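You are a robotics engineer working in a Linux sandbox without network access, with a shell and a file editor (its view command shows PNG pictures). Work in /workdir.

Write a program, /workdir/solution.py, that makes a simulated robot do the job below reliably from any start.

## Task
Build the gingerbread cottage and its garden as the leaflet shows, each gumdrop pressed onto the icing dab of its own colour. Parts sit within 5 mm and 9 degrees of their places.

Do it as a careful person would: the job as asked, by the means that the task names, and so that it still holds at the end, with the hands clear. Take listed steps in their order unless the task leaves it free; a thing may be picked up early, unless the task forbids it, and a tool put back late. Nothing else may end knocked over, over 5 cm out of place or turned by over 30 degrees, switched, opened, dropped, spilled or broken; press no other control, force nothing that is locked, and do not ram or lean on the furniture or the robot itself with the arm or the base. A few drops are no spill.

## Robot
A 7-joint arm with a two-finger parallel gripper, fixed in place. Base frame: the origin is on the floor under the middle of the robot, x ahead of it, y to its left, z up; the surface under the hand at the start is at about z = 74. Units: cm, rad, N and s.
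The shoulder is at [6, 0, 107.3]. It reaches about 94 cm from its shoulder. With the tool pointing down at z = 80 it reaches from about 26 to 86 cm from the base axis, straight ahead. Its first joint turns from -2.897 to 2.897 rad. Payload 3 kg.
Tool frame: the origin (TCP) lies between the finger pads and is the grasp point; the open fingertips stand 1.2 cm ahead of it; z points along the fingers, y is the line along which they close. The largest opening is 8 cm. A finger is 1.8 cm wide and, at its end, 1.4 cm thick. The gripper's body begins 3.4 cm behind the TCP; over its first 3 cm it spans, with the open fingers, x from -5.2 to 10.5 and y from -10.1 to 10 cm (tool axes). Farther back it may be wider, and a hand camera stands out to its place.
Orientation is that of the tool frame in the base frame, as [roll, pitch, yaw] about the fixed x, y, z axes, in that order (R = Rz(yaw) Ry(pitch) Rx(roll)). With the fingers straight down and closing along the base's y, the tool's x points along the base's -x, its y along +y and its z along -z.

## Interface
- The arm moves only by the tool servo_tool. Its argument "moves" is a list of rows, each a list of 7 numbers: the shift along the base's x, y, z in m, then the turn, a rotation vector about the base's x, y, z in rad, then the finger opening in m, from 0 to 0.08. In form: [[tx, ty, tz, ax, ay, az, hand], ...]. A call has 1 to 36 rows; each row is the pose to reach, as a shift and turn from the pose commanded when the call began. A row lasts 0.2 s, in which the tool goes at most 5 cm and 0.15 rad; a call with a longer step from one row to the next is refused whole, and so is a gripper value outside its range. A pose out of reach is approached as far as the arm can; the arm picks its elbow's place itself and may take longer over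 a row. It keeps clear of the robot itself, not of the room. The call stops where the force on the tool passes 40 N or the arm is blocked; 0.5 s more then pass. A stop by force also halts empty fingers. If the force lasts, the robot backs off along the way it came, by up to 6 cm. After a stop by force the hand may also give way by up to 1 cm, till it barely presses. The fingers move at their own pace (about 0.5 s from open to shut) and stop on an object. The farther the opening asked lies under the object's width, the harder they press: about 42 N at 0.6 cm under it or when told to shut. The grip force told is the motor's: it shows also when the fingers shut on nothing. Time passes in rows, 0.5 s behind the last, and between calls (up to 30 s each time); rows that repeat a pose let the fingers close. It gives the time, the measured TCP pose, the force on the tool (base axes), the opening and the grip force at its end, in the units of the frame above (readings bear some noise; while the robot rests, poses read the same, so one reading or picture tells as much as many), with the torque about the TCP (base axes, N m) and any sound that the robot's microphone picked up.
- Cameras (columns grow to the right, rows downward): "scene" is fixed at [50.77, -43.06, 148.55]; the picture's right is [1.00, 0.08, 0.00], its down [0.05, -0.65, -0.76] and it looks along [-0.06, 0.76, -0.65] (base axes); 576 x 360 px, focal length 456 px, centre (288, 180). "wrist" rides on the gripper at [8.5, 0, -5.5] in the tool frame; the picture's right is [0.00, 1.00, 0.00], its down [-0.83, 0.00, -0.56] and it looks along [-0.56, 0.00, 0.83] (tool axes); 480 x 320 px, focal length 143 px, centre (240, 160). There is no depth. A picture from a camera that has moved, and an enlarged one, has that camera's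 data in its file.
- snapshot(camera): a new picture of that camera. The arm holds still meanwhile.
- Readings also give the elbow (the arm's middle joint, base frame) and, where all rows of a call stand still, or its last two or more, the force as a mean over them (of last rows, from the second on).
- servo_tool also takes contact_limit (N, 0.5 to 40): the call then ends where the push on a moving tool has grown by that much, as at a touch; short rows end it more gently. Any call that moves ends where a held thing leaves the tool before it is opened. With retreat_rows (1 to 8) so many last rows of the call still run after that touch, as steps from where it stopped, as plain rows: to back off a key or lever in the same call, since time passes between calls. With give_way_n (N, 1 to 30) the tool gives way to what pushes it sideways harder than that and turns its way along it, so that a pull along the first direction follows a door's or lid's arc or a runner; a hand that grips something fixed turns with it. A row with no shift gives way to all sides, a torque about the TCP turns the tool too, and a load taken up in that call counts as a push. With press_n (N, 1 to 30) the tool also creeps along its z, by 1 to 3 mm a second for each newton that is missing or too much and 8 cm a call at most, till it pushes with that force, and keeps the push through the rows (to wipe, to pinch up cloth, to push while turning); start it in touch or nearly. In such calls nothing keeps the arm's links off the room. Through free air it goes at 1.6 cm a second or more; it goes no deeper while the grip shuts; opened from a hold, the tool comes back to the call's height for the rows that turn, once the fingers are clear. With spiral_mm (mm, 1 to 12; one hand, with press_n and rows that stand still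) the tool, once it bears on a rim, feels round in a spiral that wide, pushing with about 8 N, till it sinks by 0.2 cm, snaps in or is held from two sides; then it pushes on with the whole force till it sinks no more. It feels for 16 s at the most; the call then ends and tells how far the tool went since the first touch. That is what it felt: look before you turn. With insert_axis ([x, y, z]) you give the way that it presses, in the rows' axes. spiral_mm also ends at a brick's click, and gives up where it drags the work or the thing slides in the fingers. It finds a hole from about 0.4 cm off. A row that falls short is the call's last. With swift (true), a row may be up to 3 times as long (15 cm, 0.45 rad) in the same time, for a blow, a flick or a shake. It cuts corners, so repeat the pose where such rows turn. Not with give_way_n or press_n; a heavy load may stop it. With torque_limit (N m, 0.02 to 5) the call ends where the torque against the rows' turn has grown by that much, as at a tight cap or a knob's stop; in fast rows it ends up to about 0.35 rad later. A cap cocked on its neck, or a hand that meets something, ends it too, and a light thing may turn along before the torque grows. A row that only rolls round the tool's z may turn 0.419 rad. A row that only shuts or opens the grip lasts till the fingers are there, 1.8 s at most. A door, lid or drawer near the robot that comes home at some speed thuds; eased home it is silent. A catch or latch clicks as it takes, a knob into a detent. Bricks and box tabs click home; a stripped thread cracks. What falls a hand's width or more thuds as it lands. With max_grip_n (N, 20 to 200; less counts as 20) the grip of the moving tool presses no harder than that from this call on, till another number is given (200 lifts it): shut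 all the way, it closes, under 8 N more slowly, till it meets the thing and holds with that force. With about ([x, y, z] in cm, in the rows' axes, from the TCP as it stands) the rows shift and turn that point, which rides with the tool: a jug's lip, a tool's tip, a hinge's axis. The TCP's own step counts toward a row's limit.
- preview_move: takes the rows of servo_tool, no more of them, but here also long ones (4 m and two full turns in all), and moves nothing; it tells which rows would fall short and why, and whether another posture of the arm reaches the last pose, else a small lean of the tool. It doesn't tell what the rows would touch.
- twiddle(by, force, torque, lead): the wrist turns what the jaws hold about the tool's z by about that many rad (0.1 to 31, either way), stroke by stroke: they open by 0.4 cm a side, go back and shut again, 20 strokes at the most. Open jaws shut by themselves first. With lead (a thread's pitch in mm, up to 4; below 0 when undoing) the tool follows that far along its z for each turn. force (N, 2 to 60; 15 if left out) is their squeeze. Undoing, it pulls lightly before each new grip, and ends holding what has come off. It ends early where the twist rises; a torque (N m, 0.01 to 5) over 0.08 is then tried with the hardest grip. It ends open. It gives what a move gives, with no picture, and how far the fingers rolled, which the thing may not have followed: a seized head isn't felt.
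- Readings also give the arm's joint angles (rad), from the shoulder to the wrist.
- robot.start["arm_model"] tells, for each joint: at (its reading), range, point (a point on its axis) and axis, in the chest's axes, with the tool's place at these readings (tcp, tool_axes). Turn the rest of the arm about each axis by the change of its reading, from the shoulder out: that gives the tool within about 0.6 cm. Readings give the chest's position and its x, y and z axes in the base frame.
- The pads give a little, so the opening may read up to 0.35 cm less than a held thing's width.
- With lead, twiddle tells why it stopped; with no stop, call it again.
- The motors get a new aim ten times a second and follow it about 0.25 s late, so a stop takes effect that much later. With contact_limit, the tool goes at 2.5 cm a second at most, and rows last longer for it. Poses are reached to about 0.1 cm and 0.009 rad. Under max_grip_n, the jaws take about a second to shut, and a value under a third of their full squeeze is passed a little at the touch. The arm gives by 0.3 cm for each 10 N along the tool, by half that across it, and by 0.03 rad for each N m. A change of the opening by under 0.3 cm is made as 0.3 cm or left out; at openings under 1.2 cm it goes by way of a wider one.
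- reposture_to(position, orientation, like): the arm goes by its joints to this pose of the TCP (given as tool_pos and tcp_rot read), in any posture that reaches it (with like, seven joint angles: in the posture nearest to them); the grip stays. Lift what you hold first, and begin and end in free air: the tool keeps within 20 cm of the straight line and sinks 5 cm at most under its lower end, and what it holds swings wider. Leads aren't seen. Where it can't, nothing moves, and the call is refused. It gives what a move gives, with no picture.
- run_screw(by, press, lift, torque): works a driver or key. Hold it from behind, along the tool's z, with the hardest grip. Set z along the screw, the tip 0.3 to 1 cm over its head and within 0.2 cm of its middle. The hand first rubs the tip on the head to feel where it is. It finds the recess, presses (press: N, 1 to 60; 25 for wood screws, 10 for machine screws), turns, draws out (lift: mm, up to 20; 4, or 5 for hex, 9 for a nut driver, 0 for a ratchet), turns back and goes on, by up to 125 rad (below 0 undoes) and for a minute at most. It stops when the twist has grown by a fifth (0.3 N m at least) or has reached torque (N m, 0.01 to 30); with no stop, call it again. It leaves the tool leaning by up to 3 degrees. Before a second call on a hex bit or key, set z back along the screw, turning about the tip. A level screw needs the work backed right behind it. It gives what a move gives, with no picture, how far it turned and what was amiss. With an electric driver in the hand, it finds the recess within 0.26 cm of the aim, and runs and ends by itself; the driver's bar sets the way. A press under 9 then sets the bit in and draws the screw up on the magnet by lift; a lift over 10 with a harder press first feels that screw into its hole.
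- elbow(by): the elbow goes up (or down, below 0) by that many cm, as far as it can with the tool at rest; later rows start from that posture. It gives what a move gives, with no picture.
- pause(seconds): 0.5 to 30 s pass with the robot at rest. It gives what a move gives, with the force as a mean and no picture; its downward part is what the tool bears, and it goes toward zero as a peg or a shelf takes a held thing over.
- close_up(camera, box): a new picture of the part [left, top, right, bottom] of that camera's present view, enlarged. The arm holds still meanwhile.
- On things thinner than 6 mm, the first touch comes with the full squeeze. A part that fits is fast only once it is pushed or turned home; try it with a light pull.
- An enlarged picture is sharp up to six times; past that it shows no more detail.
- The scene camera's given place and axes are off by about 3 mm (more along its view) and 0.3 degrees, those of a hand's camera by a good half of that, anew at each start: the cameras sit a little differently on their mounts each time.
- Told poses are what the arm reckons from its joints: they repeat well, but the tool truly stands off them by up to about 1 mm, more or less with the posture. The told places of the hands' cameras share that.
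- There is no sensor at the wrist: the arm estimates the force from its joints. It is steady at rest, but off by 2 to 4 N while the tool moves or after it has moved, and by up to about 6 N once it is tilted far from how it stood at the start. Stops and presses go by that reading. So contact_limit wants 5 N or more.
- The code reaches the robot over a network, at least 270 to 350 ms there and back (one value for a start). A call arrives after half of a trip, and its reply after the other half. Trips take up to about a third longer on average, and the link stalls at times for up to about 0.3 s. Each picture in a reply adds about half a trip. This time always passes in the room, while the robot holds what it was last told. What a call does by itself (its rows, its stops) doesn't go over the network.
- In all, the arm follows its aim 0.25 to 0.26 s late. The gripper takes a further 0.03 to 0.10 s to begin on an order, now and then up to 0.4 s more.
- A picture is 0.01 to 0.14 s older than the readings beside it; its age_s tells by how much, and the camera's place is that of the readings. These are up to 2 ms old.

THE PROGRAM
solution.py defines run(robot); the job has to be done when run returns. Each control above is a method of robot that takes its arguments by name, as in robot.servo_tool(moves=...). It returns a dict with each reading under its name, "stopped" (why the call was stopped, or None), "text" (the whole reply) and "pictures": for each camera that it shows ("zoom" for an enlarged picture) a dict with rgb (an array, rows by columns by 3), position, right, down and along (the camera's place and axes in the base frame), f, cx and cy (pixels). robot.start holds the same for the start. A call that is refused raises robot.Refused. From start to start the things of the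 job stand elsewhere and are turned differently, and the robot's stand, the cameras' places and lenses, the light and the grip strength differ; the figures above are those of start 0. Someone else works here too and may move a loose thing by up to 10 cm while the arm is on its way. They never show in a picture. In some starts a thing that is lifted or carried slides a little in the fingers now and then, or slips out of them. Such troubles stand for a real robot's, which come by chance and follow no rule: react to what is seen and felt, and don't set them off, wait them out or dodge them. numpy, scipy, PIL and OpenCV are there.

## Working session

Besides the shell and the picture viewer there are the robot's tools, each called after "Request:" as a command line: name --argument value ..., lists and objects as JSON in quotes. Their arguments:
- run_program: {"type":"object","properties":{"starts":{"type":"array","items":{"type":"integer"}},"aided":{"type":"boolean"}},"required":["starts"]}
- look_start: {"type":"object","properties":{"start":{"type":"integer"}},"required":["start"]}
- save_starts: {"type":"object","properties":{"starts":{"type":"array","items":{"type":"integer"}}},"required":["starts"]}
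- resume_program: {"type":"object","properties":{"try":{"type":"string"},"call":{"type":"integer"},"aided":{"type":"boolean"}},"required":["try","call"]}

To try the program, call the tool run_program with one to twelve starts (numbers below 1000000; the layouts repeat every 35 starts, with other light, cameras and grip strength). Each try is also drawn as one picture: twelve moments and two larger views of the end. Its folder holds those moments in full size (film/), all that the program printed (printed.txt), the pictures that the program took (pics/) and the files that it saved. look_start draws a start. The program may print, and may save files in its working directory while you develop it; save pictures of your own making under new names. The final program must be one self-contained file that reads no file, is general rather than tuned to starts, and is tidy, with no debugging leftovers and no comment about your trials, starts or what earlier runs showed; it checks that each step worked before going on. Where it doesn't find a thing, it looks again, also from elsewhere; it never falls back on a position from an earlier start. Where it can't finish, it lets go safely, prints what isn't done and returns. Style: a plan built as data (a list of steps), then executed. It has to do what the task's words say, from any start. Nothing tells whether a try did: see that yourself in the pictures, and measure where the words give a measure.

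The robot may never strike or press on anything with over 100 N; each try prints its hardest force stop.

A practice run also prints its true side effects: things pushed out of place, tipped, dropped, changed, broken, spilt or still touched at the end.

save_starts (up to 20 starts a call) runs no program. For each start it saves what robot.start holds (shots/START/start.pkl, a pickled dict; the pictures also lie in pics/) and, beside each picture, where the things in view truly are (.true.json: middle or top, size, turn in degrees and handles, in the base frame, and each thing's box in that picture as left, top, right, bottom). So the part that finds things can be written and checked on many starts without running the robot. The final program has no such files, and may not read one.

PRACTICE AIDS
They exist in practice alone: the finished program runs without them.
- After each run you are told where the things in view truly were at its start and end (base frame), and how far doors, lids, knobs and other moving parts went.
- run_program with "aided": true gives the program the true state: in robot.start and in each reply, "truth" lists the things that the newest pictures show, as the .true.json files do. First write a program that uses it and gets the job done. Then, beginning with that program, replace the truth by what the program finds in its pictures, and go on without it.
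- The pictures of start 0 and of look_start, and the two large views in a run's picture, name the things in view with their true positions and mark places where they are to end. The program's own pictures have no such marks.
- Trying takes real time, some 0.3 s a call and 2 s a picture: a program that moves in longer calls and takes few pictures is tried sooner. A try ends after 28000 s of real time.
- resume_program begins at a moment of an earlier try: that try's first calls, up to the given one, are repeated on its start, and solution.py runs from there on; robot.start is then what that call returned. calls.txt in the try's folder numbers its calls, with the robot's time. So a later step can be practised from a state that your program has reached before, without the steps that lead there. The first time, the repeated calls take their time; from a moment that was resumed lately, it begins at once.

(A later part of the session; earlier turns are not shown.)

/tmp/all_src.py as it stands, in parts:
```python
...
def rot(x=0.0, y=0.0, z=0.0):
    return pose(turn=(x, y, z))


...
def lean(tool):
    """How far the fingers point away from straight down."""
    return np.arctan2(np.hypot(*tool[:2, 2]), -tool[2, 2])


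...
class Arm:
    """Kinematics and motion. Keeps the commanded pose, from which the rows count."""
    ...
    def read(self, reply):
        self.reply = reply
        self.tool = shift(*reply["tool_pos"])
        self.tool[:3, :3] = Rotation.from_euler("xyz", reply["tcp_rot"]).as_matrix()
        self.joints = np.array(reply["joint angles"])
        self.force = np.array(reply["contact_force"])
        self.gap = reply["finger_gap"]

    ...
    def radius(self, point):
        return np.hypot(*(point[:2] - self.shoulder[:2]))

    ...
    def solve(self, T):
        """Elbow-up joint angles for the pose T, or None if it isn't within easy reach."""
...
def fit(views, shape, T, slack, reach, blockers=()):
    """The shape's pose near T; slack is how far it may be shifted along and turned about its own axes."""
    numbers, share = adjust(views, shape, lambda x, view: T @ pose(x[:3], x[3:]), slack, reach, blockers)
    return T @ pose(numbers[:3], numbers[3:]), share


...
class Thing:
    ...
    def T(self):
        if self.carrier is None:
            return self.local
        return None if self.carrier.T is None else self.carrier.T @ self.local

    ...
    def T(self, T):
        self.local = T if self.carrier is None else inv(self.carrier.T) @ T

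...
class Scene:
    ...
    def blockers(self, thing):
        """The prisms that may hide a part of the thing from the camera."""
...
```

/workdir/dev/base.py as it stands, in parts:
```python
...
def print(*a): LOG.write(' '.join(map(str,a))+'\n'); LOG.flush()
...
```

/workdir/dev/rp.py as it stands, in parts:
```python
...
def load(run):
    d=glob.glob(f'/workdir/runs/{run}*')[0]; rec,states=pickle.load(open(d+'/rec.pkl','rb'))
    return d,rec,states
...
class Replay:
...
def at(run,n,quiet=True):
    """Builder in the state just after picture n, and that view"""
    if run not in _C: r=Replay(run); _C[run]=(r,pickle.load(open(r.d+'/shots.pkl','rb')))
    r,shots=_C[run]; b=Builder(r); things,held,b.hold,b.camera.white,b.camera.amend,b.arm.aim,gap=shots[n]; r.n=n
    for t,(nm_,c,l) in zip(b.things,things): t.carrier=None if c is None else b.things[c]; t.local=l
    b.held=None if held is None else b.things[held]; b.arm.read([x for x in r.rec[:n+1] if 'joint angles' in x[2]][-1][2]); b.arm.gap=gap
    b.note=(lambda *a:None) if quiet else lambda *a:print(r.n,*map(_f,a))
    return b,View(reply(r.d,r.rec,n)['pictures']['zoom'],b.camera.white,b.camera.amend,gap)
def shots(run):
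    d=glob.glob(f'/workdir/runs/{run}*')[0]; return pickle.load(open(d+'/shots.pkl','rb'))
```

Request:
run_program --starts '[70,71,74,76,77,79]' --aided true

```text
start 70: the program ran to its end; ended at 781 s after 383 calls; force stops 0; side effects: none; picture: runs/030_start70/film.png
truly, at the start (base frame, cm): iced cake board middle [46.5, 36.5, 75.1], turned -43.0 degrees; gingerbread side wall middle [35.7, 60.8, 78.2], turned 54.0 degrees; doorway gable middle [29.6, 65.3, 79.7], turned 54.0 degrees; gingerbread roof panel middle [21.5, 50.0, 75.0], turned -109.0 degrees; gingerbread fence middle [71.6, 34.4, 76.9], turned 36.0 degrees; gingerbread side wall middle [38.8, 58.6, 78.2], turned 54.0 degrees; window gable middle [32.7, 63.0, 79.7], turned 54.0 degrees; gingerbread roof panel middle [17.3, 73.9, 75.0], turned -48.0 degrees; gingerbread fence middle [73.8, 31.5, 76.9], turned 36.0 degrees; forked tree half middle [80.2, 22.8, 78.8], turned 36.0 degrees; pointed tree half middle [78.0, 25.7, 79.1], turned 36.0 degrees; red gingerbread door middle [75.9, 28.6, 77.3], turned 36.0 degrees; wafer roll middle [54.0, 9.5, 74.7], turned -9.0 degrees; red gumdrop middle [66.5, 38.7, 75.0], turned -114.0 degrees; yellow gumdrop middle [38.3, 21.2, 75.0], turned -45.0 degrees; green gumdrop middle [61.2, 20.7, 75.5], turned 50.0 degrees
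truly, at the end (base frame, cm): iced cake board middle [46.5, 36.5, 75.1], turned -43.0 degrees; gingerbread side wall middle [48.6, 39.2, 78.4], turned 47.0 degrees; doorway gable middle [42.3, 38.5, 80.9], turned -43.0 degrees; gingerbread roof panel middle [48.6, 39.4, 83.9], turned -43.0 degrees; gingerbread fence middle [40.8, 28.7, 77.1], turned 137.0 degrees; gingerbread side wall middle [42.5, 44.9, 78.4], turned 47.0 degrees; window gable middle [48.8, 45.6, 80.9], turned -43.0 degrees; gingerbread roof panel middle [42.6, 44.8, 83.9], turned -43.0 degrees; gingerbread fence middle [32.7, 36.5, 77.1], turned -43.0 degrees; forked tree half middle [56.8, 34.4, 79.0], turned 137.0 degrees; pointed tree half middle [56.8, 34.5, 80.3], turned -133.0 degrees; red gingerbread door middle [39.7, 38.2, 77.5], turned 47.0 degrees; wafer roll middle [45.6, 42.1, 86.6], turned -43.0 degrees; red gumdrop middle [44.8, 31.0, 77.3], turned -97.0 degrees; yellow gumdrop middle [38.3, 21.2, 75.0], turned -45.0 degrees; green gumdrop middle [61.2, 20.7, 75.5], turned 50.0 degrees

start 71: the program ran to its end; ended at 130 s after 59 calls; force stops 0; side effects: gb gable0 broken; picture: runs/030_start71/film.png
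truly, at the start (base frame, cm): iced cake board middle [43.9, 35.8, 75.1], turned -45.0 degrees; gingerbread side wall middle [25.5, 57.0, 78.2], turned 28.0 degrees; doorway gable middle [21.9, 63.7, 79.7], turned 28.0 degrees; gingerbread roof panel middle [14.3, 45.2, 75.0], turned 66.0 degrees; gingerbread fence middle [63.3, 28.0, 76.9], turned 40.0 degrees; gingerbread side wall middle [27.3, 53.6, 78.2], turned 28.0 degrees; window gable middle [23.7, 60.3, 79.7], turned 28.0 degrees; gingerbread roof panel middle [6.8, 67.4, 75.0], turned 138.0 degrees; gingerbread fence middle [65.6, 25.3, 76.9], turned 40.0 degrees; forked tree half middle [72.6, 17.0, 78.8], turned 40.0 degrees; pointed tree half middle [70.3, 19.8, 79.1], turned 40.0 degrees; red gingerbread door middle [67.9, 22.5, 77.3], turned 40.0 degrees; wafer roll middle [87.9, 15.0, 74.7], turned 24.0 degrees; red gumdrop middle [38.1, 14.2, 75.0], turned 81.0 degrees; yellow gumdrop middle [50.2, 8.3, 75.5], turned 123.0 degrees; green gumdrop middle [67.8, 9.4, 75.0], turned 149.0 degrees
truly, at the end (base frame, cm): iced cake board middle [43.9, 35.8, 75.1], turned -45.0 degrees; gingerbread side wall middle [25.5, 57.0, 78.2], turned 29.0 degrees; doorway gable middle [286.4, -1743.0, -5995.1], turned 28.0 degrees; gingerbread roof panel middle [14.3, 45.2, 75.0], turned 66.0 degrees; gingerbread fence middle [63.3, 28.0, 76.9], turned 40.0 degrees; gingerbread side wall middle [27.4, 53.6, 78.2], turned 29.0 degrees; window gable middle [23.9, 59.9, 79.7], turned 29.0 degrees; gingerbread roof panel middle [6.8, 67.4, 75.0], turned 138.0 degrees; gingerbread fence middle [65.6, 25.3, 76.9], turned 40.0 degrees; forked tree half middle [72.6, 17.0, 78.8], turned 40.0 degrees; pointed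 tree half middle [70.3, 19.8, 79.1], turned 40.0 degrees; red gingerbread door middle [67.9, 22.5, 77.3], turned 40.0 degrees; wafer roll middle [87.9, 15.0, 74.7], turned 24.0 degrees; wide slotted block middle [24.6, 58.6, 75.0], turned -61.0 degrees

start 74: the program ran to its end; ended at 388 s after 185 calls; force stops 0; side effects: none; picture: runs/030_start74/film.png
truly, at the start (base frame, cm): iced cake board middle [50.1, 36.3, 75.1], turned -42.0 degrees; gingerbread side wall middle [38.7, 62.1, 78.2], turned 64.0 degrees; doorway gable middle [31.8, 65.5, 79.7], turned 64.0 degrees; gingerbread roof panel middle [22.6, 48.0, 75.0], turned 160.0 degrees; gingerbread fence middle [71.4, 26.8, 76.9], turned 53.0 degrees; gingerbread side wall middle [42.1, 60.5, 78.2], turned 64.0 degrees; window gable middle [35.2, 63.8, 79.7], turned 64.0 degrees; gingerbread roof panel middle [25.5, 77.7, 75.0], turned -52.0 degrees; gingerbread fence middle [74.3, 24.6, 76.9], turned 53.0 degrees; forked tree half middle [82.9, 18.0, 78.8], turned 53.0 degrees; pointed tree half middle [80.0, 20.2, 79.1], turned 53.0 degrees; red gingerbread door middle [77.2, 22.4, 77.3], turned 53.0 degrees; wafer roll middle [62.1, 1.1, 74.7], turned -13.0 degrees; red gumdrop middle [67.6, 14.8, 75.5], turned 154.0 degrees; yellow gumdrop middle [74.2, 6.9, 75.0], turned 21.0 degrees; green gumdrop middle [77.9, 1.0, 75.0], turned -113.0 degrees
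truly, at the end (base frame, cm): iced cake board middle [50.1, 36.3, 75.1], turned -42.0 degrees; doorway gable middle [46.0, 38.3, 80.9], turned 138.0 degrees; gingerbread roof panel middle [52.2, 39.2, 83.9], turned 138.0 degrees; gingerbread fence middle [71.4, 26.8, 76.9], turned 53.0 degrees; gingerbread side wall middle [46.0, 44.7, 78.4], turned -132.0 degrees; window gable middle [52.4, 45.4, 80.9], turned 138.0 degrees; gingerbread roof panel middle [25.5, 77.7, 75.0], turned -52.0 degrees; gingerbread fence middle [74.3, 24.6, 76.9], turned 53.0 degrees; forked tree half middle [82.9, 18.0, 78.8], turned 53.0 degrees; pointed tree half middle [80.0, 20.2, 79.1], turned 53.0 degrees; wafer roll middle [62.1, 1.1, 74.7], turned -13.0 degrees; red gumdrop middle [67.6, 14.8, 75.5], turned 154.0 degrees; yellow gumdrop middle [74.2, 6.9, 75.0], turned 21.0 degrees; green gumdrop middle [77.9, 1.0, 75.0], turned -113.0 degrees; purple gumdrop middle [46.5, 15.7, 75.0], turned 116.0 degrees; wide slotted block middle [36.9, 63.0, 75.0], turned -26.0 degrees

start 76: the program ran to its end; ended at 660 s after 309 calls; force stops 0; side effects: none; picture: runs/030_start76/film.png
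truly, at the start (base frame, cm): iced cake board middle [70.0, 0.0, 75.1], turned -90.0 degrees; gingerbread side wall middle [74.9, 25.5, 78.2], turned -2.0 degrees; doorway gable middle [75.1, 33.1, 79.7], turned -2.0 degrees; gingerbread roof panel middle [57.9, 25.5, 75.0], turned -130.0 degrees; gingerbread fence middle [77.9, -20.6, 76.9], turned -3.0 degrees; gingerbread side wall middle [74.8, 21.7, 78.2], turned -2.0 degrees; window gable middle [75.0, 29.3, 79.7], turned -2.0 degrees; gingerbread roof panel middle [61.5, 51.3, 75.0], turned 39.0 degrees; gingerbread fence middle [77.7, -24.2, 76.9], turned -3.0 degrees; forked tree half middle [77.2, -35.0, 78.8], turned -3.0 degrees; pointed tree half middle [77.4, -31.4, 79.1], turned -3.0 degrees; red gingerbread door middle [77.6, -27.8, 77.3], turned -3.0 degrees; wafer roll middle [58.7, -18.9, 74.7], turned 99.0 degrees; red gumdrop middle [62.9, -30.2, 75.5], turned -71.0 degrees; yellow gumdrop middle [61.5, -39.4, 75.5], turned -123.0 degrees; green gumdrop middle [69.7, -24.8, 75.5], turned -116.0 degrees
truly, at the end (base frame, cm): iced cake board middle [70.0, 0.0, 75.1], turned -90.0 degrees; gingerbread side wall middle [73.5, 0.3, 78.4], turned 0.0 degrees; doorway gable middle [68.7, 4.5, 80.9], turned 90.0 degrees; gingerbread roof panel middle [73.5, 0.5, 83.9], turned -90.0 degrees; gingerbread fence middle [77.9, -20.6, 76.9], turned -3.0 degrees; gingerbread side wall middle [73.5, 8.7, 78.4], turned 0.0 degrees; window gable middle [78.3, 4.6, 80.9], turned 90.0 degrees; gingerbread roof panel middle [73.6, 8.6, 83.9], turned 90.0 degrees; gingerbread fence middle [60.5, 10.0, 77.1], turned -90.0 degrees; forked tree half middle [75.5, -9.0, 79.0], turned 90.0 degrees; pointed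 tree half middle [75.4, -9.0, 80.3], turned 180.0 degrees; wafer roll middle [73.5, 4.5, 86.6], turned -90.0 degrees; red gumdrop middle [62.9, -30.2, 75.5], turned -71.0 degrees; yellow gumdrop middle [61.5, -39.4, 75.5], turned -123.0 degrees; green gumdrop middle [69.7, -24.8, 75.5], turned -116.0 degrees; purple gumdrop middle [86.8, -18.9, 75.0], turned -144.0 degrees

start 77: the program ran to its end; ended at 69 s after 35 calls; force stops 0; side effects: none; picture: runs/030_start77/film.png
truly, at the start (base frame, cm): iced cake board middle [42.8, 43.3, 75.1], turned -51.0 degrees; gingerbread side wall middle [24.8, 60.1, 78.2], turned 39.0 degrees; doorway gable middle [20.1, 66.0, 79.7], turned 39.0 degrees; gingerbread roof panel middle [-1.5, 68.9, 75.0], turned -123.0 degrees; gingerbread fence middle [67.7, 30.5, 76.9], turned 41.0 degrees; gingerbread side wall middle [27.2, 57.1, 78.2], turned 39.0 degrees; window gable middle [22.5, 63.0, 79.7], turned 39.0 degrees; gingerbread roof panel middle [13.5, 79.7, 75.0], turned -24.0 degrees; gingerbread fence middle [70.1, 27.8, 76.9], turned 41.0 degrees; forked tree half middle [77.2, 19.6, 78.8], turned 41.0 degrees; pointed tree half middle [74.8, 22.3, 79.1], turned 41.0 degrees; red gingerbread door middle [72.5, 25.1, 77.3], turned 41.0 degrees; wafer roll middle [77.1, 8.6, 74.7], turned 158.0 degrees; red gumdrop middle [69.1, 3.1, 75.0], turned -178.0 degrees; yellow gumdrop middle [37.1, 25.6, 75.0], turned -160.0 degrees; green gumdrop middle [56.9, 13.5, 75.5], turned -89.0 degrees
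truly, at the end (base frame, cm): iced cake board middle [42.8, 43.3, 75.1], turned -51.0 degrees; gingerbread side wall middle [24.8, 60.1, 78.2], turned 39.0 degrees; doorway gable middle [20.1, 66.0, 79.7], turned 39.0 degrees; gingerbread roof panel middle [-1.5, 68.9, 75.0], turned -123.0 degrees; gingerbread fence middle [67.7, 30.5, 76.9], turned 41.0 degrees; gingerbread side wall middle [27.2, 57.1, 78.2], turned 39.0 degrees; window gable middle [22.5, 63.0, 79.7], turned 39.0 degrees; gingerbread roof panel middle [13.5, 79.7, 75.0], turned -24.0 degrees; gingerbread fence middle [70.1, 27.8, 76.9], turned 41.0 degrees; forked tree half middle [77.2, 19.6, 78.8], turned 41.0 degrees; pointed tree half middle [74.8, 22.3, 79.1], turned 41.0 degrees; red gingerbread door middle [72.5, 25.1, 77.3], turned 41.0 degrees; wafer roll middle [77.1, 8.6, 74.7], turned 158.0 degrees; red gumdrop middle [69.1, 3.1, 75.0], turned -178.0 degrees; yellow gumdrop middle [37.1, 25.6, 75.0], turned -160.0 degrees; green gumdrop middle [56.9, 13.5, 75.5], turned -89.0 degrees

start 79: the program ran to its end; ended at 358 s after 219 calls; force stops 0; side effects: gb gable0 broken; picture: runs/030_start79/film.png
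truly, at the start (base frame, cm): iced cake board middle [49.2, 38.4, 75.1], turned -140.0 degrees; gingerbread side wall middle [36.0, 62.7, 78.2], turned 12.0 degrees; doorway gable middle [34.4, 70.2, 79.7], turned 12.0 degrees; gingerbread roof panel middle [24.6, 45.1, 75.0], turned 49.0 degrees; gingerbread fence middle [71.2, 31.5, 76.9], turned 42.0 degrees; gingerbread side wall middle [36.8, 59.0, 78.2], turned 12.0 degrees; window gable middle [35.2, 66.5, 79.7], turned 12.0 degrees; gingerbread roof panel middle [11.3, 70.8, 75.0], turned 83.0 degrees; gingerbread fence middle [73.6, 28.8, 76.9], turned 42.0 degrees; forked tree half middle [80.8, 20.7, 78.8], turned 42.0 degrees; pointed tree half middle [78.4, 23.4, 79.1], turned 42.0 degrees; red gingerbread door middle [76.0, 26.1, 77.3], turned 42.0 degrees; wafer roll middle [76.1, 5.2, 75.0], turned -175.0 degrees; red gumdrop middle [72.1, 16.8, 75.5], turned 9.0 degrees; yellow gumdrop middle [83.4, 29.6, 75.0], turned 139.0 degrees; green gumdrop middle [86.5, 12.9, 75.0], turned 75.0 degrees
truly, at the end (base frame, cm): iced cake board middle [49.2, 38.4, 75.1], turned -140.0 degrees; gingerbread side wall middle [60.0, 46.7, 80.3], turned 110.0 degrees; doorway gable middle [293.8, -1735.9, -5995.1], turned 12.0 degrees; gingerbread roof panel middle [24.6, 45.1, 75.0], turned 49.0 degrees; gingerbread fence middle [71.2, 31.5, 76.9], turned 42.0 degrees; gingerbread side wall middle [63.7, 47.8, 80.2], turned 110.0 degrees; gingerbread fence middle [73.6, 28.8, 76.9], turned 42.0 degrees; forked tree half middle [80.8, 20.7, 78.8], turned 42.0 degrees; pointed tree half middle [78.4, 23.4, 79.1], turned 42.0 degrees; red gingerbread door middle [76.0, 26.1, 77.3], turned 42.0 degrees;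 wafer roll middle [76.1, 5.2, 75.0], turned -175.0 degrees; red gumdrop middle [72.1, 16.8, 75.5], turned 9.0 degrees; yellow gumdrop middle [83.4, 29.6, 75.0], turned 139.0 degrees; green gumdrop middle [86.5, 12.9, 75.0], turned 75.0 degrees; purple gumdrop middle [56.8, 13.8, 75.0], turned -100.0 degrees; blue sweet tile middle [68.5, 15.0, 74.5], turned -39.0 degrees
```

```bash
cd /workdir; python3 dev/sum.py 030
```

```text
030_start70: |17 wal ess |41 wal ess |65 win es |86 doo es |107 doo es~s |131 roo es |151 roo <156 roof has been moved>es(0.25 r0.01) |177 waf <187 wafer has slipped out of fingers><188 STOP  the held thing left the tool; t><200  heard: thud><200 STOP  the held thing left the tool; t><200 arm was stopped on its way (stopped in row 5: held thing left >es |225 for ess |250 poi es |273 fen ess |297 fen eess |325 red es<347 red gumdrop isn't where it should be><354 red gumdrop isn't where it should be><361 red gumdrop isn't where it should be><368 red gumdrop isn't where it should be><375 red gumdrop isn't where it should be><382 red gumdrop isn't where it should be> EXC <run_path>.Trouble: the red gumdrop isn't where it should be END 383
030_start71: |17 wal <21  heard: crash><23 wall has been moved><30 wall has been moved><37 wall has been moved><44 wall has been moved><51 wall has been moved><58 wall has been moved> EXC <run_path>.Trouble: the wall has been moved END 59
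030_start74: |17 wal ess |42 wal ess |66 win es(0.25 r0.00) |88 doo es |110 doo e~s~s |135 roo es |155 roo <159 arm was stopped on its way (fell short)><164 arm was stopped on its way (fell short)><169 arm was stopped on its way (fell short)><174 arm was stopped on its way (fell short)><179 arm was stopped on its way (fell short)><184 arm was stopped on its way (fell short)> EXC <run_path>.Trouble: the arm was stopped on its way (fell short) END 185
030_start76: |17 wal ess |41 wal ess |65 win es |87 doo es |108 doo e~s~s |132 roo e~sees |163 roo ~es(0.33 r0.01) |183 waf es |204 for ess |229 poi es |251 fen eess(0.28 r0.03) |279 fen <283 arm was stopped on its way (fell short)><288 arm was stopped on its way (fell short)><293 arm was stopped on its way (fell short)><298 arm was stopped on its way (fell short)><303 arm was stopped on its way (fell short)><308 arm was stopped on its way (fell short)> EXC <run_path>.Trouble: the arm was stopped on its way (fell short) END 309
030_start77: |17 wal <19 arm was stopped on its way (fell short)><22 arm was stopped on its way (fell short)><25 arm was stopped on its way (fell short)><28 arm was stopped on its way (fell short)><31 arm was stopped on its way (fell short)><34 arm was stopped on its way (fell short)> EXC <run_path>.Trouble: the arm was stopped on its way (fell short) END 35
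030_start79: |17 wal <21  heard: crash>~~e~e~e~S~e~e~s~e~e~s~e~s~e~s~e~e~e~s~S~e~e~e~s~S~e~e~e~S~e~S~e~S<143 wall doesn't go into its place><166 big rack isn't in sight><179 big rack isn't in sight><192 big rack isn't in sight><205 big rack isn't in sight><218 big rack isn't in sight> EXC <run_path>.Trouble: the big rack isn't in sight END 219
```

```bash
cd /workdir; head -24 runs/030_start71/log.txt | tail -12 | cut -c1-150; head -24 runs/030_start79/log.txt | tail -12 | cut -c1-150; cd dev; cat > c1.py <<'E'
from rp import *
run=sys.argv[1]; d,rec,st=load(run)
for n in map(int,sys.argv[2:]):
    k,kw,r=rec[n]; print(n,k,len(kw.get('moves',[])),np.array(kw['moves'][-1]) if 'moves' in kw else '',r.get('tool_pos'),r.get('tcp_rot'),r.get('joint angles'),r.get('finger_gap'),r.get('contact_force')); print('   ',' / '.join(l for l in r['text'].split('\n') if not l.startswith(('joint','elbow','chest','tool_pos','tcp_rot','ft_','finger','contact','clock','truth')))[:420])
E
python3 c1.py 030_start71 20 21 22; python3 c1.py 030_start77 17 18 19;  python3 c1.py 030_start74 158 159;  python3 c1.py 030_start76 282 283
```

```text
17 === STEP wall clock 35.8
19 spot big rack 0.63 [-0.25 0.0 0.0]
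19 refit big rack 0.716 [0.103 -0.006 -0.002] [-0.0 -0.0 0.007]
19 choose wall 0.342 [0.0 -0.0 7.05] -0.0 1.0
21 SOUND heard: crash
23 refit wall 0.402 [0.382 0.08 0.0] [-0.019 -0.0 0.002]
23 trouble the wall has been moved
26 spot big rack 0.577 [0.25 0.0 0.002]
26 refit big rack 0.526 [0.079 -0.144 0.003] [-0.0 0.0 -0.03]
26 choose wall 0.341 [0.0 -0.0 7.05] -0.0 1.0
30 refit wall 0.473 [0.625 0.147 -0.0] [-0.021 0.0 -0.012]
30 trouble the wall has been moved
17 === STEP wall clock 35.1
19 spot big rack 0.626 [-0.25 -0.25 0.0]
19 refit big rack 0.638 [-0.144 -0.016 0.001] [-0.0 0.0 0.004]
19 choose wall 0.341 [0.0 -0.0 7.05] -0.0 1.0
21 SOUND heard: crash
23 refit wall 0.53 [-0.339 -0.301 -0.002] [0.015 -0.0 0.029]
26 gripped 0.7 17.9
29 refit board 0.843 [0.244 -0.008 0.034] [-0.0 0.0 -0.002]
29 sight True 0.144 [0.002 0.012 -0.007] [-0.0 0.0 0.002] 0.026
29 slid 0.144 [0.002 0.012 -0.007] [-0.0 0.0 0.002]
33 refit board 0.835 [0.034 -0.03 0.021] [-0.0 0.0 0.0]
33 sight True 0.512 [0.189 0.074 -0.001] [-0.007 0.006 0.019] 0.341
20 servo_tool 19 [-0.051 -0.012 -0.109  0.233 -0.199 -0.756  0.03 ] [21.79, 63.72, 85.31] [-3.136, -0.005, -2.644] [1.086, 0.627, 0.267, 1.782, -0.223, 0.771, 0.969] 2.97 [0.3, -0.8, 1.7]
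    
21 servo_tool 1 [0. 0. 0. 0. 0. 0. 0.] [21.77, 63.71, 85.32] [-3.136, -0.005, -2.644] [1.086, 0.627, 0.267, 1.782, -0.223, 0.77, 0.969] 0.55 [0.4, -0.6, 1.1]
    mean force: [0.39, -0.64, 1.17] / heard: crash
22 servo_tool 1 [0.    0.    0.    0.    0.    0.    0.015] [21.77, 63.71, 85.31] [-3.136, -0.005, -2.644] [1.086, 0.627, 0.267, 1.782, -0.223, 0.771, 0.969] 1.56 [0.3, -0.6, 1.1]
    mean force: [0.38, -0.64, 1.12]
17 close_up 0  None None None None None
    1.22 times; it has an f, cx and cy of its own
18 servo_tool 23 [-0.141  0.284 -0.139 -0.182  0.099  0.427  0.03 ] [25.66, 66.93, 109.9] [3.138, -0.298, -1.859] [1.194, 0.979, 0.318, 0.452, -0.246, 2.026, 0.058] 3.01 [-0.5, -0.6, -0.1]
    out of reach, approached as far as the arm can: row 17 (row 17: the arm is stretched; short by 0.9 cm and 0.017 rad)
19 servo_tool 10 [-0.003  0.01  -0.137 -0.003 -0.003  0.012  0.03 ] [25.67, 66.92, 109.89] [3.138, -0.3, -1.859] [1.194, 0.977, 0.318, 0.459, -0.244, 2.025, 0.058] 3.01 [-1.0, -1.2, 0.6]
    out of reach, approached as far as the arm can: row 3 (row 3: the arm is stretched; short by 0.5 cm and 0.0 rad)
158 servo_tool 22 [ 0.017  0.061 -0.149  0.098  0.02   0.905  0.025] [25.8, 77.37, 94.36] [3.138, -0.396, 2.206] [0.569, 1.681, 1.801, 1.164, -1.58, 1.388, -3.644] 2.46 [-1.2, -0.1, -0.6]
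    out of reach, approached as far as the arm can: row 17 (row 17: joint 7 at its end (1 is at the shoulder); short by 2.3 cm and 0.035 rad)
159 servo_tool 10 [-0.     0.002 -0.147  0.009  0.002  0.023  0.025] [25.84, 77.33, 94.12] [3.136, -0.398, 2.206] [0.564, 1.686, 1.799, 1.171, -1.583, 1.382, -3.644] 2.46 [-1.6, 0.2, 0.2]
    out of reach, approached as far as the arm can: row 5 (row 5: joint 2, 7 at its end (1 is at the shoulder); short by 2.2 cm and 0.017 rad)
282 servo_tool 36 [ 0.029  0.068 -0.12  -0.205  0.048 -2.808  0.015] [78.82, -22.23, 99.25] [-3.079, 0.096, 0.489] [0.133, 1.435, -1.737, 0.703, 1.553, 1.883, 2.065] 1.49 [-0.3, -0.4, -0.7]
    out of reach, approached as far as the arm can: row 26 (row 26: joint 7 at its end (1 is at the shoulder); short by 0.3 cm and 0.087 rad)
283 servo_tool 16 [ 0.006  0.012 -0.167 -0.073  0.04  -0.531  0.015] [78.72, -22.19, 99.27] [-3.088, 0.098, 0.471] [0.159, 1.438, -1.742, 0.744, 1.545, 1.878, 2.065] 1.49 [0.0, -0.6, -0.6]
    out of reach, approached as far as the arm can: row 4 (row 4: joint 7 at its end (1 is at the shoulder); short by 0.4 cm and 0.122 rad)
```

```bash
cd /workdir/dev; cat > c2.py <<'E'
from rp import *
run=sys.argv[1]; d,rec,st=load(run); a=Arm(Replay(run)); print(a.limits.T)
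for n in range(int(sys.argv[2]),int(sys.argv[3])):
    k,kw,r=rec[n]
    if k=='servo_tool' and len(kw['moves'])>5:
        a.read(r); q=a.solve(a.tool); print(n,len(kw['moves']),'r%.0f z%.0f lean%.2f'%(a.radius(a.tool[:3,3]),a.tool[2,3],lean(a.tool)),np.round(a.joints,2),None if q is None else np.round(q,2))
E
python3 c2.py 030_start74 130 160; python3 c2.py 030_start76 225 284
```

```text
[[-2.862 -1.728 -2.862  0.105 -2.862 -0.576 -3.648]
 [ 2.862  1.728  2.862  3.037  2.862  3.124  2.077]]
130 11 r52 z81 lean0.15 [ 0.42  0.43  0.3   2.38 -0.46  0.22 -2.84] [ 0.78  0.4   0.01  2.4   0.01  0.19 -3.2 ]
134 24 r54 z92 lean0.16 [ 0.25  0.2   0.42  2.24  0.11  0.74 -1.82] [ 0.6   0.19  0.06  2.24  0.21  0.75 -1.9 ]
136 15 r51 z95 lean0.30 [ 0.77  0.14  0.68  2.26 -0.5   0.9  -1.02] [ 1.53  0.11 -0.09  2.27 -0.38  0.86 -1.11]
138 11 r51 z80 lean0.34 [ 0.85  0.48  0.43  2.26 -0.94  0.68 -0.73] [ 1.52  0.44 -0.22  2.3  -0.53  0.5  -0.99]
145 19 r61 z92 lean0.35 [ 0.15  0.45  0.48  1.93  0.17  0.89 -1.91] [ 0.47  0.41  0.14  1.92  0.36  0.92 -2.03]
154 15 r61 z98 lean0.30 [ 0.52  0.32  0.4   1.89 -0.48  1.06 -1.1 ] [ 0.98  0.3  -0.11  1.91 -0.31  1.01 -1.21]
156 31 r74 z95 lean0.31 [ 0.69  0.74  0.77  1.63 -0.74  0.73 -2.72] [ 1.33  0.57 -0.    1.68 -0.01  0.58 -3.14]
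158 22 r80 z94 lean0.40 [ 0.57  1.68  1.8   1.16 -1.58  1.39 -3.64] None
159 10 r80 z94 lean0.40 [ 0.56  1.69  1.8   1.17 -1.58  1.38 -3.64] None
[[-2.862 -1.728 -2.862  0.105 -2.862 -0.576 -3.648]
 [ 2.862  1.728  2.862  3.037  2.862  3.124  2.077]]
228 20 r66 z94 lean0.16 [ 0.16  0.46 -0.39  1.86  0.39  0.77 -0.95] [-0.24  0.43  0.05  1.87  0.12  0.73 -0.78]
230 14 r77 z99 lean0.00 [-0.21  0.84 -0.3   1.02  0.24  1.31 -1.67] [-0.39  0.83  0.    1.02  0.    1.29 -1.58]
232 25 r78 z87 lean0.00 [-0.38  1.01 -0.07  1.01  0.06  1.11 -3.54] [-0.42  1.01 -0.    1.01  0.    1.11 -3.51]
240 29 r71 z98 lean0.00 [ 0.22  0.64 -0.49  1.48  0.32  1.1  -0.64] [-0.16  0.58 -0.    1.48 -0.    1.07 -0.47]
246 22 r70 z85 lean0.01 [ 0.26  0.81 -0.48  1.56  0.43  0.89 -0.36] [-0.13  0.74 -0.    1.57 -0.01  0.83 -0.12]
250 18 r68 z95 lean0.16 [ 0.02  0.53 -0.3   1.67  0.37  0.95 -1.52] [-0.28  0.51  0.06  1.68  0.15  0.91 -1.39]
252 10 r77 z99 lean0.00 [-0.19  0.86 -0.35  1.    0.27  1.32 -1.69] [-0.39  0.84 -0.    1.   -0.    1.3  -1.58]
254 29 r74 z82 lean0.15 [-0.32  0.85 -0.02  1.48  0.09  0.68 -3.49] [-0.36  0.85  0.02  1.48  0.04  0.68 -3.47]
262 29 r56 z93 lean0.30 [ 0.43  0.26 -0.15  2.11 -0.32  0.89 -1.08] [ 0.38  0.25 -0.1   2.11 -0.33  0.89 -1.07]
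264 9 r56 z81 lean0.29 [ 0.44  0.5  -0.18  2.11 -0.33  0.64 -1.01] [ 0.41  0.5  -0.15  2.11 -0.36  0.64 -0.99]
274 9 r56 z79 lean0.16 [ 0.32  0.52 -0.09  2.14 -0.22  0.52 -1.14] [ 0.33  0.52 -0.1   2.14 -0.21  0.52 -1.14]
278 24 r50 z92 lean0.15 [ 0.39  0.08 -0.19  2.48 -0.04  0.44  0.25] [ 0.22  0.07 -0.02  2.48 -0.07  0.44  0.27]
280 22 r76 z99 lean0.00 [-0.16  0.8  -0.35  1.11  0.27  1.27 -0.11] [-0.38  0.77  0.    1.12  0.    1.25 -0.  ]
282 36 r76 z99 lean0.11 [ 0.13  1.44 -1.74  0.7   1.55  1.88  2.06] None
283 16 r76 z99 lean0.11 [ 0.16  1.44 -1.74  0.74  1.54  1.88  2.06] None
```

```bash
cd /workdir; sed -n '/STEP wafer/,/STEP forked/p' runs/030_start70/log.txt | head -32| cut -c1-140; sed -n '/STEP red/,$p' runs/030_start70/log.txt | head -24 | cut -c1-140; cd dev; python3 c1.py 030_start70 187 188 200 | cut -c1-330; python3 v1.py 030_start70 183-207 345-354
```

```text
177 === STEP wafer clock 356.1
179 spot wafer 0.747 [0.0 0.143 0.0]
179 refit wafer 0.823 [-0.038 -0.069 0.09] [0.0 -0.002 -0.018]
179 choose wafer 0.0 [0.0 -0.0 1.6] -0.0 1.0
183 refit wafer 0.979 [-0.024 0.125 -0.072] [0.0 0.01 0.001]
183 refit wafer 0.911 [0.026 0.009 0.056] [-0.0 -0.005 -0.001]
186 gripped 1.33 5.1
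187 trouble the wafer has slipped out of the fingers
188 STOP stopped in row 1: the held thing left the tool; the commanded pose is now the measured one [0.4, 1.4, -2.0]
192 spot wafer 0.757 [0.0 0.0 -0.074]
192 refit wafer 0.938 [-0.047 -0.075 0.094] [0.0 -0.007 -0.008]
192 choose wafer 1.001 [0.0 -0.0 1.6] -0.0 1.0
195 refit wafer 0.99 [-0.027 0.079 -0.039] [0.0 0.012 -0.003]
195 refit wafer 0.948 [-0.009 0.001 -0.021] [-0.0 0.002 0.0]
198 gripped 1.33 5.6
200 SOUND heard: thud
200 STOP stopped in row 5: the held thing left the tool; the commanded pose is now the measured one [1.2, -0.6, -0.9]
200 trouble the arm was stopped on its way (stopped in row 5: the held thing left the tool; the commanded pose is now the measured one)
205 spot wafer 0.752 [-0.429 -0.143 -0.034]
205 refit wafer 0.927 [0.118 -0.12 -0.079] [0.0 0.018 -0.017]
205 choose wafer 2.06 [0.0 -0.0 1.8] -0.0 1.0
208 refit wafer 0.99 [-0.09 -0.023 0.056] [0.0 -0.005 0.01]
208 refit wafer 0.922 [0.068 -0.017 0.141] [0.0 -0.018 -0.002]
211 gripped 1.33 5.7
216 refit board 0.912 [-0.026 0.013 -0.064] [0.001 0.0 -0.002]
216 sight True 0.984 [0.049 0.002 -0.022] [-0.0 -0.004 -0.001] 0.066
219 refit board 0.941 [0.012 -0.004 -0.013] [0.0 0.0 0.0]
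219 sight True 0.984 [0.063 -0.011 -0.033] [0.001 -0.006 0.001] 0.095
219 entry 0 [0.033 0.078 0.0] 0.128
221 refit board 0.941 [-0.003 0.009 0.013] [0.0 -0.0 0.0]
221 sight True 1.0 [0.046 -0.009 -0.025] [0.0 -0.002 -0.002] 0.057
221 stage None 0.091 [0.02 -0.062 -0.014] [0.4 0.2 0.7]
325 === STEP red gumdrop clock 657.0
327 spot red gumdrop 0.825 [-0.1 0.1 0.0]
327 refit red gumdrop 1.0 [-0.016 0.015 0.011] [-0.0 0.0 0.0]
327 choose red gumdrop 0.981 [-0.089 0.0 1.937] 0.296 0.955
330 refit red gumdrop 1.0 [0.02 -0.018 0.028] [-0.0 0.0 0.0]
330 refit red gumdrop 1.0 [-0.02 0.003 -0.041] [-0.0 0.0 0.0]
333 gripped 1.96 5.7
336 refit board 1.0 [-0.017 0.014 -0.079] [0.0 0.0 -0.002]
336 sight True 1.0 [0.012 0.002 -0.011] [-0.0 0.001 -0.0] 0.018
339 refit board 1.0 [-0.004 -0.028 0.058] [-0.0 -0.0 0.0]
339 sight True 1.0 [-0.032 0.003 -0.002] [-0.0 -0.0 -0.0] 0.033
339 entry 0 [0.025 0.026 -0.043] 0.059
341 refit board 0.8 [-0.01 0.035 0.043] [-0.0 -0.0 0.001]
341 sight True 1.0 [-0.044 0.001 -0.012] [-0.0 -0.0 -0.0] 0.046
341 stage None 0.078 [-0.047 -0.055 -0.023] [-0.2 0.0 1.1]
345 refit board 1.0 [0.017 0.028 -0.04] [0.0 -0.0 -0.001]
347 refit board 1.0 [0.072 -0.042 -0.007] [0.0 -0.0 0.0]
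347 trouble the red gumdrop isn't where it should be
350 spot board 0.608 [0.0 0.0 0.05]
350 refit board 0.955 [0.001 0.023 -0.012] [0.0 -0.0 0.014]
352 refit board 1.0 [-0.03 -0.031 -0.044] [0.0 -0.0 -0.001]
354 refit board 1.0 [0.002 -0.041 -0.057] [0.0 0.0 0.001]
354 trouble the red gumdrop isn't where it should be
357 spot board 0.615 [0.0 0.0 0.113]
187 servo_tool 4 [0.    0.    0.035 0.    0.    0.    0.012] [53.99, 9.45, 79.18] [3.14, -0.004, 1.417] [0.216, 0.389, -0.019, 2.417, 0.03, 0.333, 1.897] 1.15 [0.8, 1.2, -2.2]
    
188 servo_tool 2 [0.    0.    0.02  0.    0.    0.    0.012] [53.99, 9.46, 79.29] [3.14, -0.004, 1.417] [0.216, 0.387, -0.019, 2.417, 0.028, 0.335, 1.897] 1.17 [0.4, 1.4, -2.0]
    stopped in row 1: the held thing left the tool; the commanded pose is now the measured one
200 servo_tool 30 [-0.012  0.16   0.132  0.002  0.014  2.779  0.012] [54.08, 9.4, 88.54] [3.142, 0.003, 1.421] [0.401, 0.148, -0.202, 2.435, 0.051, 0.562, 1.878] 1.17 [1.2, -0.6, -0.9]
    heard: thud / stopped in row 5: the held thing left the tool; the commanded pose is now the measured one
```

View /workdir/pics/m.png

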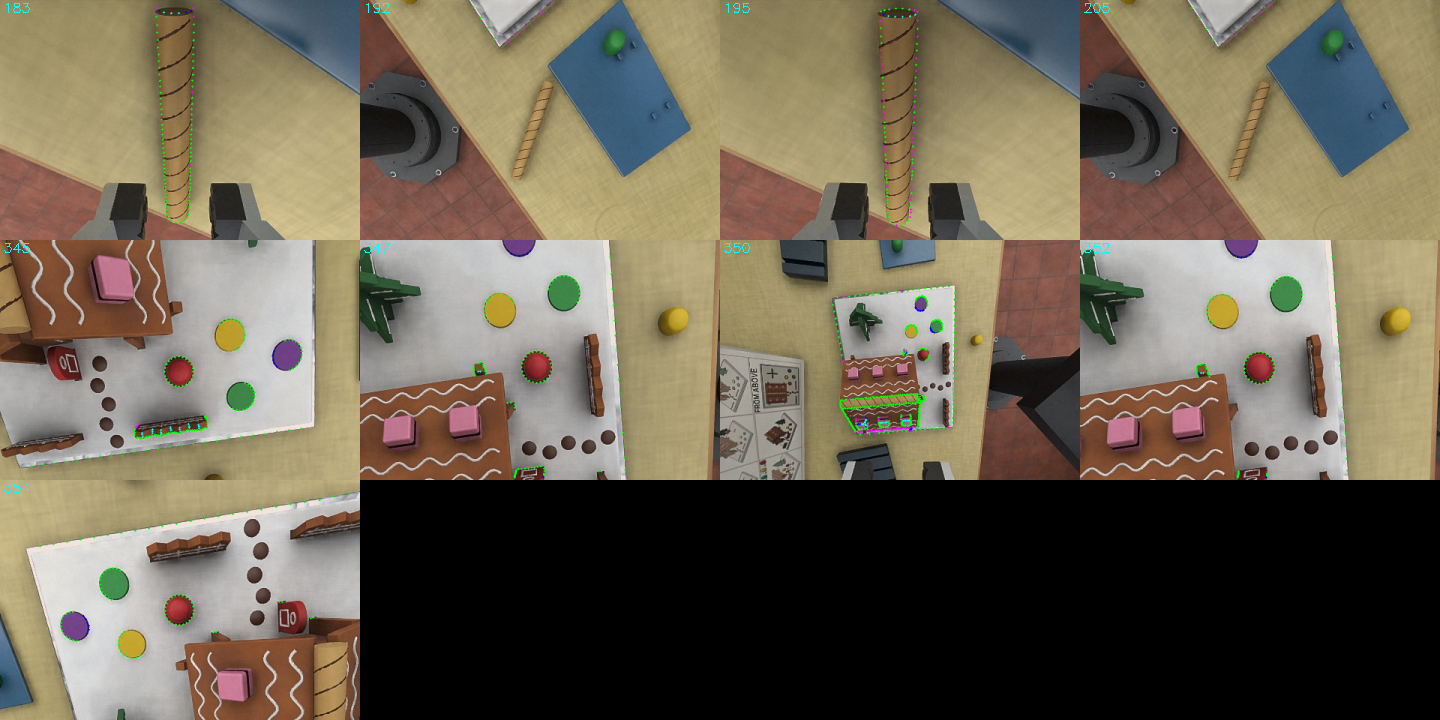

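```bash
cd /workdir; grep -h "slid" runs/030_start7[046]/log.txt | cut -c1-100; sed -n '/STEP roof/,/STEP wafer/p' runs/030_start76/log.txt | grep -v "refit board" | cut -c1-130; grep -h -A1 "examine" runs/030_start7[046]/log.txt | grep examine | cut -c1-100 | paste - - ; cd dev; python3 v1.py 030_start76 141-183
```

```text
127 slid 0.0 [0.0 0.0 0.0] [0.0 0.0 0.0]
129 slid 0.333 [-0.02 -0.006 -0.017] [0.0 -0.0 -0.0]
131 slid 0.0 [0.0 -0.0 -0.0] [0.0 0.0 0.0]
126 slid 0.25 [-0.005 -0.004 -0.007] [0.0 -0.0 -0.0]
128 slid 0.0 [-0.0 -0.0 -0.0] [0.0 0.0 0.0]
150 slid 0.967 [-0.045 0.012 0.06] [-0.01 -0.06 0.007]
174 slid 0.92 [0.087 0.003 0.275] [0.001 0.012 0.002]
132 === STEP roof clock 264.1
134 spot roof 0.75 [0.0 0.0 0.0]
134 refit roof 0.982 [0.009 0.001 0.062] [-0.005 -0.008 -0.007]
134 choose roof 0.238 [0.103 -0.0 2.132] -0.343 0.939
137 refit roof 0.899 [-0.133 0.032 0.022] [0.001 0.006 -0.001]
137 refit roof 0.943 [0.11 -0.025 0.083] [0.002 -0.0 0.0]
140 gripped 1.66 9.5
145 sight True 0.922 [-0.066 -0.0 0.098] [-0.0 0.002 -0.0] 0.123
148 sight True 0.917 [-0.047 -0.005 0.079] [-0.001 -0.001 -0.0] 0.101
148 entry 0 [0.005 0.014 0.05] 0.089
150 sight True 0.688 [0.048 0.005 0.039] [-0.004 -0.009 0.002] 0.119
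150 slid 0.967 [-0.045 0.012 0.06] [-0.01 -0.06 0.007]
150 stage None 0.82 [-0.084 -0.121 0.372] [0.4 -2.9 6.6]
154 sight True 0.96 [0.004 -0.01 -0.001] [-0.003 -0.004 0.002] 0.042
154 entry 0 [-0.099 0.09 -0.214] 0.317
157 sight True 0.976 [0.001 -0.007 0.004] [-0.003 -0.004 0.002] 0.04
157 entry 0 [-0.058 -0.009 -0.096] 0.139
159 sight True 0.967 [0.002 -0.002 0.005] [-0.003 -0.004 0.0] 0.04
159 stage None 0.123 [0.015 0.017 -0.088] [-0.5 0.6 0.3]
163 examine 0.975 [-0.088 0.051 -0.149] [0.002 0.001 0.003]
163 inspect 0.179 0.003
163 === STEP roof clock 324.4
165 spot roof 0.736 [0.0 -0.167 0.0]
165 refit roof 0.991 [0.027 0.011 0.044] [-0.002 -0.01 0.018]
165 choose roof 0.251 [0.103 -0.0 2.132] -0.343 0.939
168 refit roof 0.922 [-0.055 -0.09 0.067] [0.0 -0.007 0.001]
168 refit roof 0.952 [0.04 0.014 0.032] [-0.002 0.003 0.001]
171 gripped 1.66 9.1
174 sight True 0.92 [0.1 0.001 0.254] [0.001 0.009 0.002] 0.313
174 slid 0.92 [0.087 0.003 0.275] [0.001 0.012 0.002]
177 sight True 0.906 [0.003 -0.001 -0.004] [0.001 -0.0 0.001] 0.013
177 entry 0 [-0.012 -0.006 0.032] 0.079
179 sight True 0.916 [0.004 0.0 -0.0] [0.001 0.001 0.0] 0.012
179 stage None 0.086 [0.006 0.04 -0.014] [0.7 1.2 -0.4]
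183 examine 1.0 [-0.312 0.063 -0.059] [0.008 -0.01 -0.0]
183 inspect 0.332 0.013
183 === STEP wafer clock 363.2
41 examine 0.978 [0.014 -0.006 -0.045] [0.001 -0.003 -0.003]	65 examine 0.989 [0.03 0.018 -0.026] [0.002 -0.002 -0.004]
86 examine 1.0 [0.004 -0.019 -0.099] [-0.001 0.003 -0.004]	107 examine 0.931 [-0.06 -0.028 -0.083] [-0.004 0.001 -0.002]
131 examine 0.904 [-0.053 0.009 -0.11] [0.002 0.001 0.009]	151 examine 0.98 [0.12 0.023 -0.058] [0.001 -0.001 0.007]
177 examine 0.985 [-0.19 -0.038 -0.148] [0.007 -0.01 0.004]	225 examine 0.948 [0.041 -0.027 -0.108] [-0.0 -0.009 0.006]
250 examine 0.849 [-0.004 0.033 0.076] [-0.003 0.0 -0.005]	273 examine 0.85 [0.035 0.047 0.025] [-0.001 -0.0 -0.013]
297 examine 0.971 [-0.064 -0.028 -0.006] [0.008 -0.004 -0.0]	325 examine 0.971 [0.013 0.005 0.094] [0.005 -0.006 0.006]
    overview = self.examine(thing)	  File "solution.py", line 881, in examine
42 examine 0.961 [-0.033 -0.008 -0.051] [-0.004 0.001 -0.0]	66 examine 0.939 [0.027 -0.001 -0.038] [-0.0 -0.004 -0.0]
88 examine 0.968 [0.079 -0.162 0.171] [-0.001 0.001 0.004]	110 examine 0.939 [-0.079 -0.091 -0.042] [-0.003 0.003 -0.002]
135 examine 0.904 [-0.064 -0.013 -0.045] [0.006 -0.002 0.014]	155 examine 0.97 [0.158 0.038 -0.031] [0.005 0.001 0.004]
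41 examine 0.956 [0.044 0.014 -0.013] [0.0 -0.005 -0.003]	65 examine 0.95 [0.056 0.016 -0.017] [0.001 -0.004 -0.003]
87 examine 1.0 [0.009 0.042 -0.048] [0.004 -0.003 0.003]	108 examine 0.969 [0.09 0.003 -0.05] [0.001 -0.002 -0.002]
132 examine 0.942 [-0.06 0.003 -0.079] [0.007 0.0 0.012]	163 examine 0.975 [-0.088 0.051 -0.149] [0.002 0.001 0.003]
183 examine 1.0 [-0.312 0.063 -0.059] [0.008 -0.01 -0.0]	204 examine 0.958 [0.02 0.092 -0.041] [-0.0 -0.001 0.007]
229 examine 0.868 [0.026 0.028 0.156] [0.005 0.001 -0.011]	251 examine 0.841 [0.024 -0.001 -0.049] [0.013 -0.003 0.007]
279 examine 0.972 [-0.127 0.089 0.194] [-0.034 0.004 0.002]	
```

View /workdir/pics/m.png

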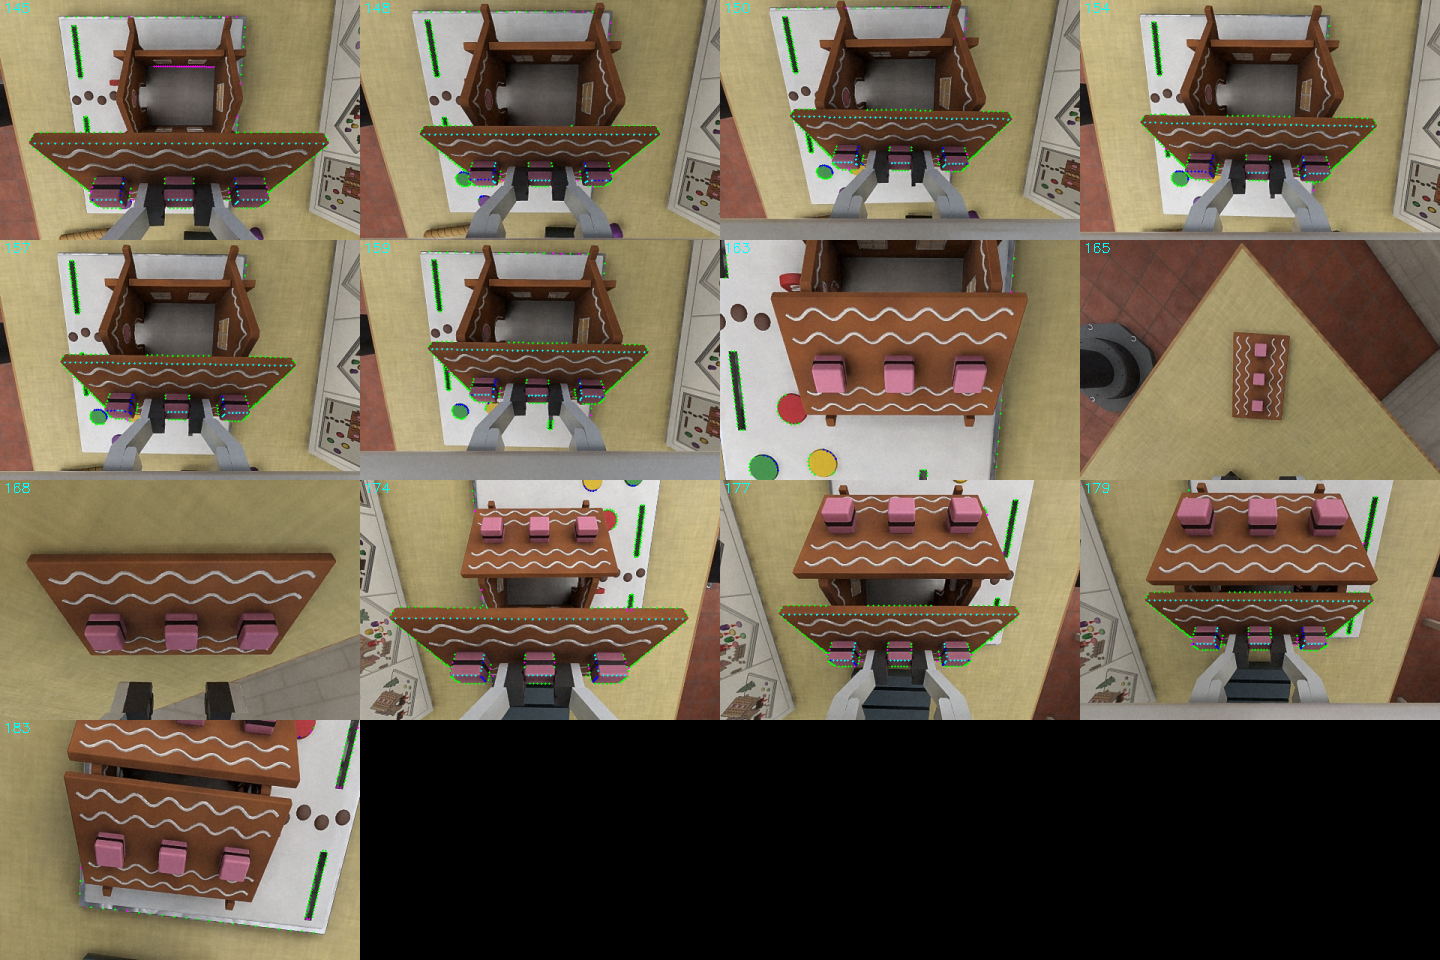

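```bash
cd /workdir/dev; cat > r3.py <<'E'
from rp import *
for run in ('030_start70','030_start71','030_start74','030_start76','030_start79','028_start38','028_start50','028_start61','028_start68'):
    S=sorted(shots(run)); n=19; b,v=at(run,n); b2,_=at(run,min(m for m in S if m>n)); rack=b.things[2]; rack.T=b2.things[2].T; o=run
    for flip in (0,1):
        sh=[]
        for t in b.things:
            if t.carrier is rack:
                sh.append(fit([v],t.shape,t.T,[0.3,0.2,0.05,0.02,0.004,0.02],0.5,b.blockers(t))[1])
        o+=f' {np.round(sh,2)} {np.mean(sh):.2f}'; rack.T=rack.T@rot(z=np.pi)
    print(o)
E
python3 r3.py; python3 v1.py 030_start71 19 23 raw
```

```text
030_start70 [0.88 0.89 0.87 0.88] 0.88 [0.26 0.67 0.51 0.26] 0.42
030_start71 [0.21 0.59 0.53 0.24] 0.39 [0.83 0.87 0.84 0.86] 0.85
030_start74 [0.91 0.87 0.9  0.88] 0.89 [0.28 0.72 0.54 0.21] 0.44
030_start76 [0.87 0.91 0.84 0.93] 0.89 [0.25 0.59 0.6  0.23] 0.42
030_start79 [0.18 0.7  0.52 0.22] 0.41 [0.9  0.87 0.83 0.88] 0.87
028_start38 [0.89 0.91 0.88 0.91] 0.89 [0.25 0.58 0.61 0.27] 0.43
028_start50 [0.84 0.93 0.85 0.89] 0.88 [0.22 0.54 0.53 0.23] 0.38
028_start61 [0.86 0.87 0.83 0.9 ] 0.87 [0.27 0.65 0.53 0.21] 0.42
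028_start68 [0.89 0.92 0.85 0.89] 0.89 [0.21 0.6  0.47 0.2 ] 0.37
```

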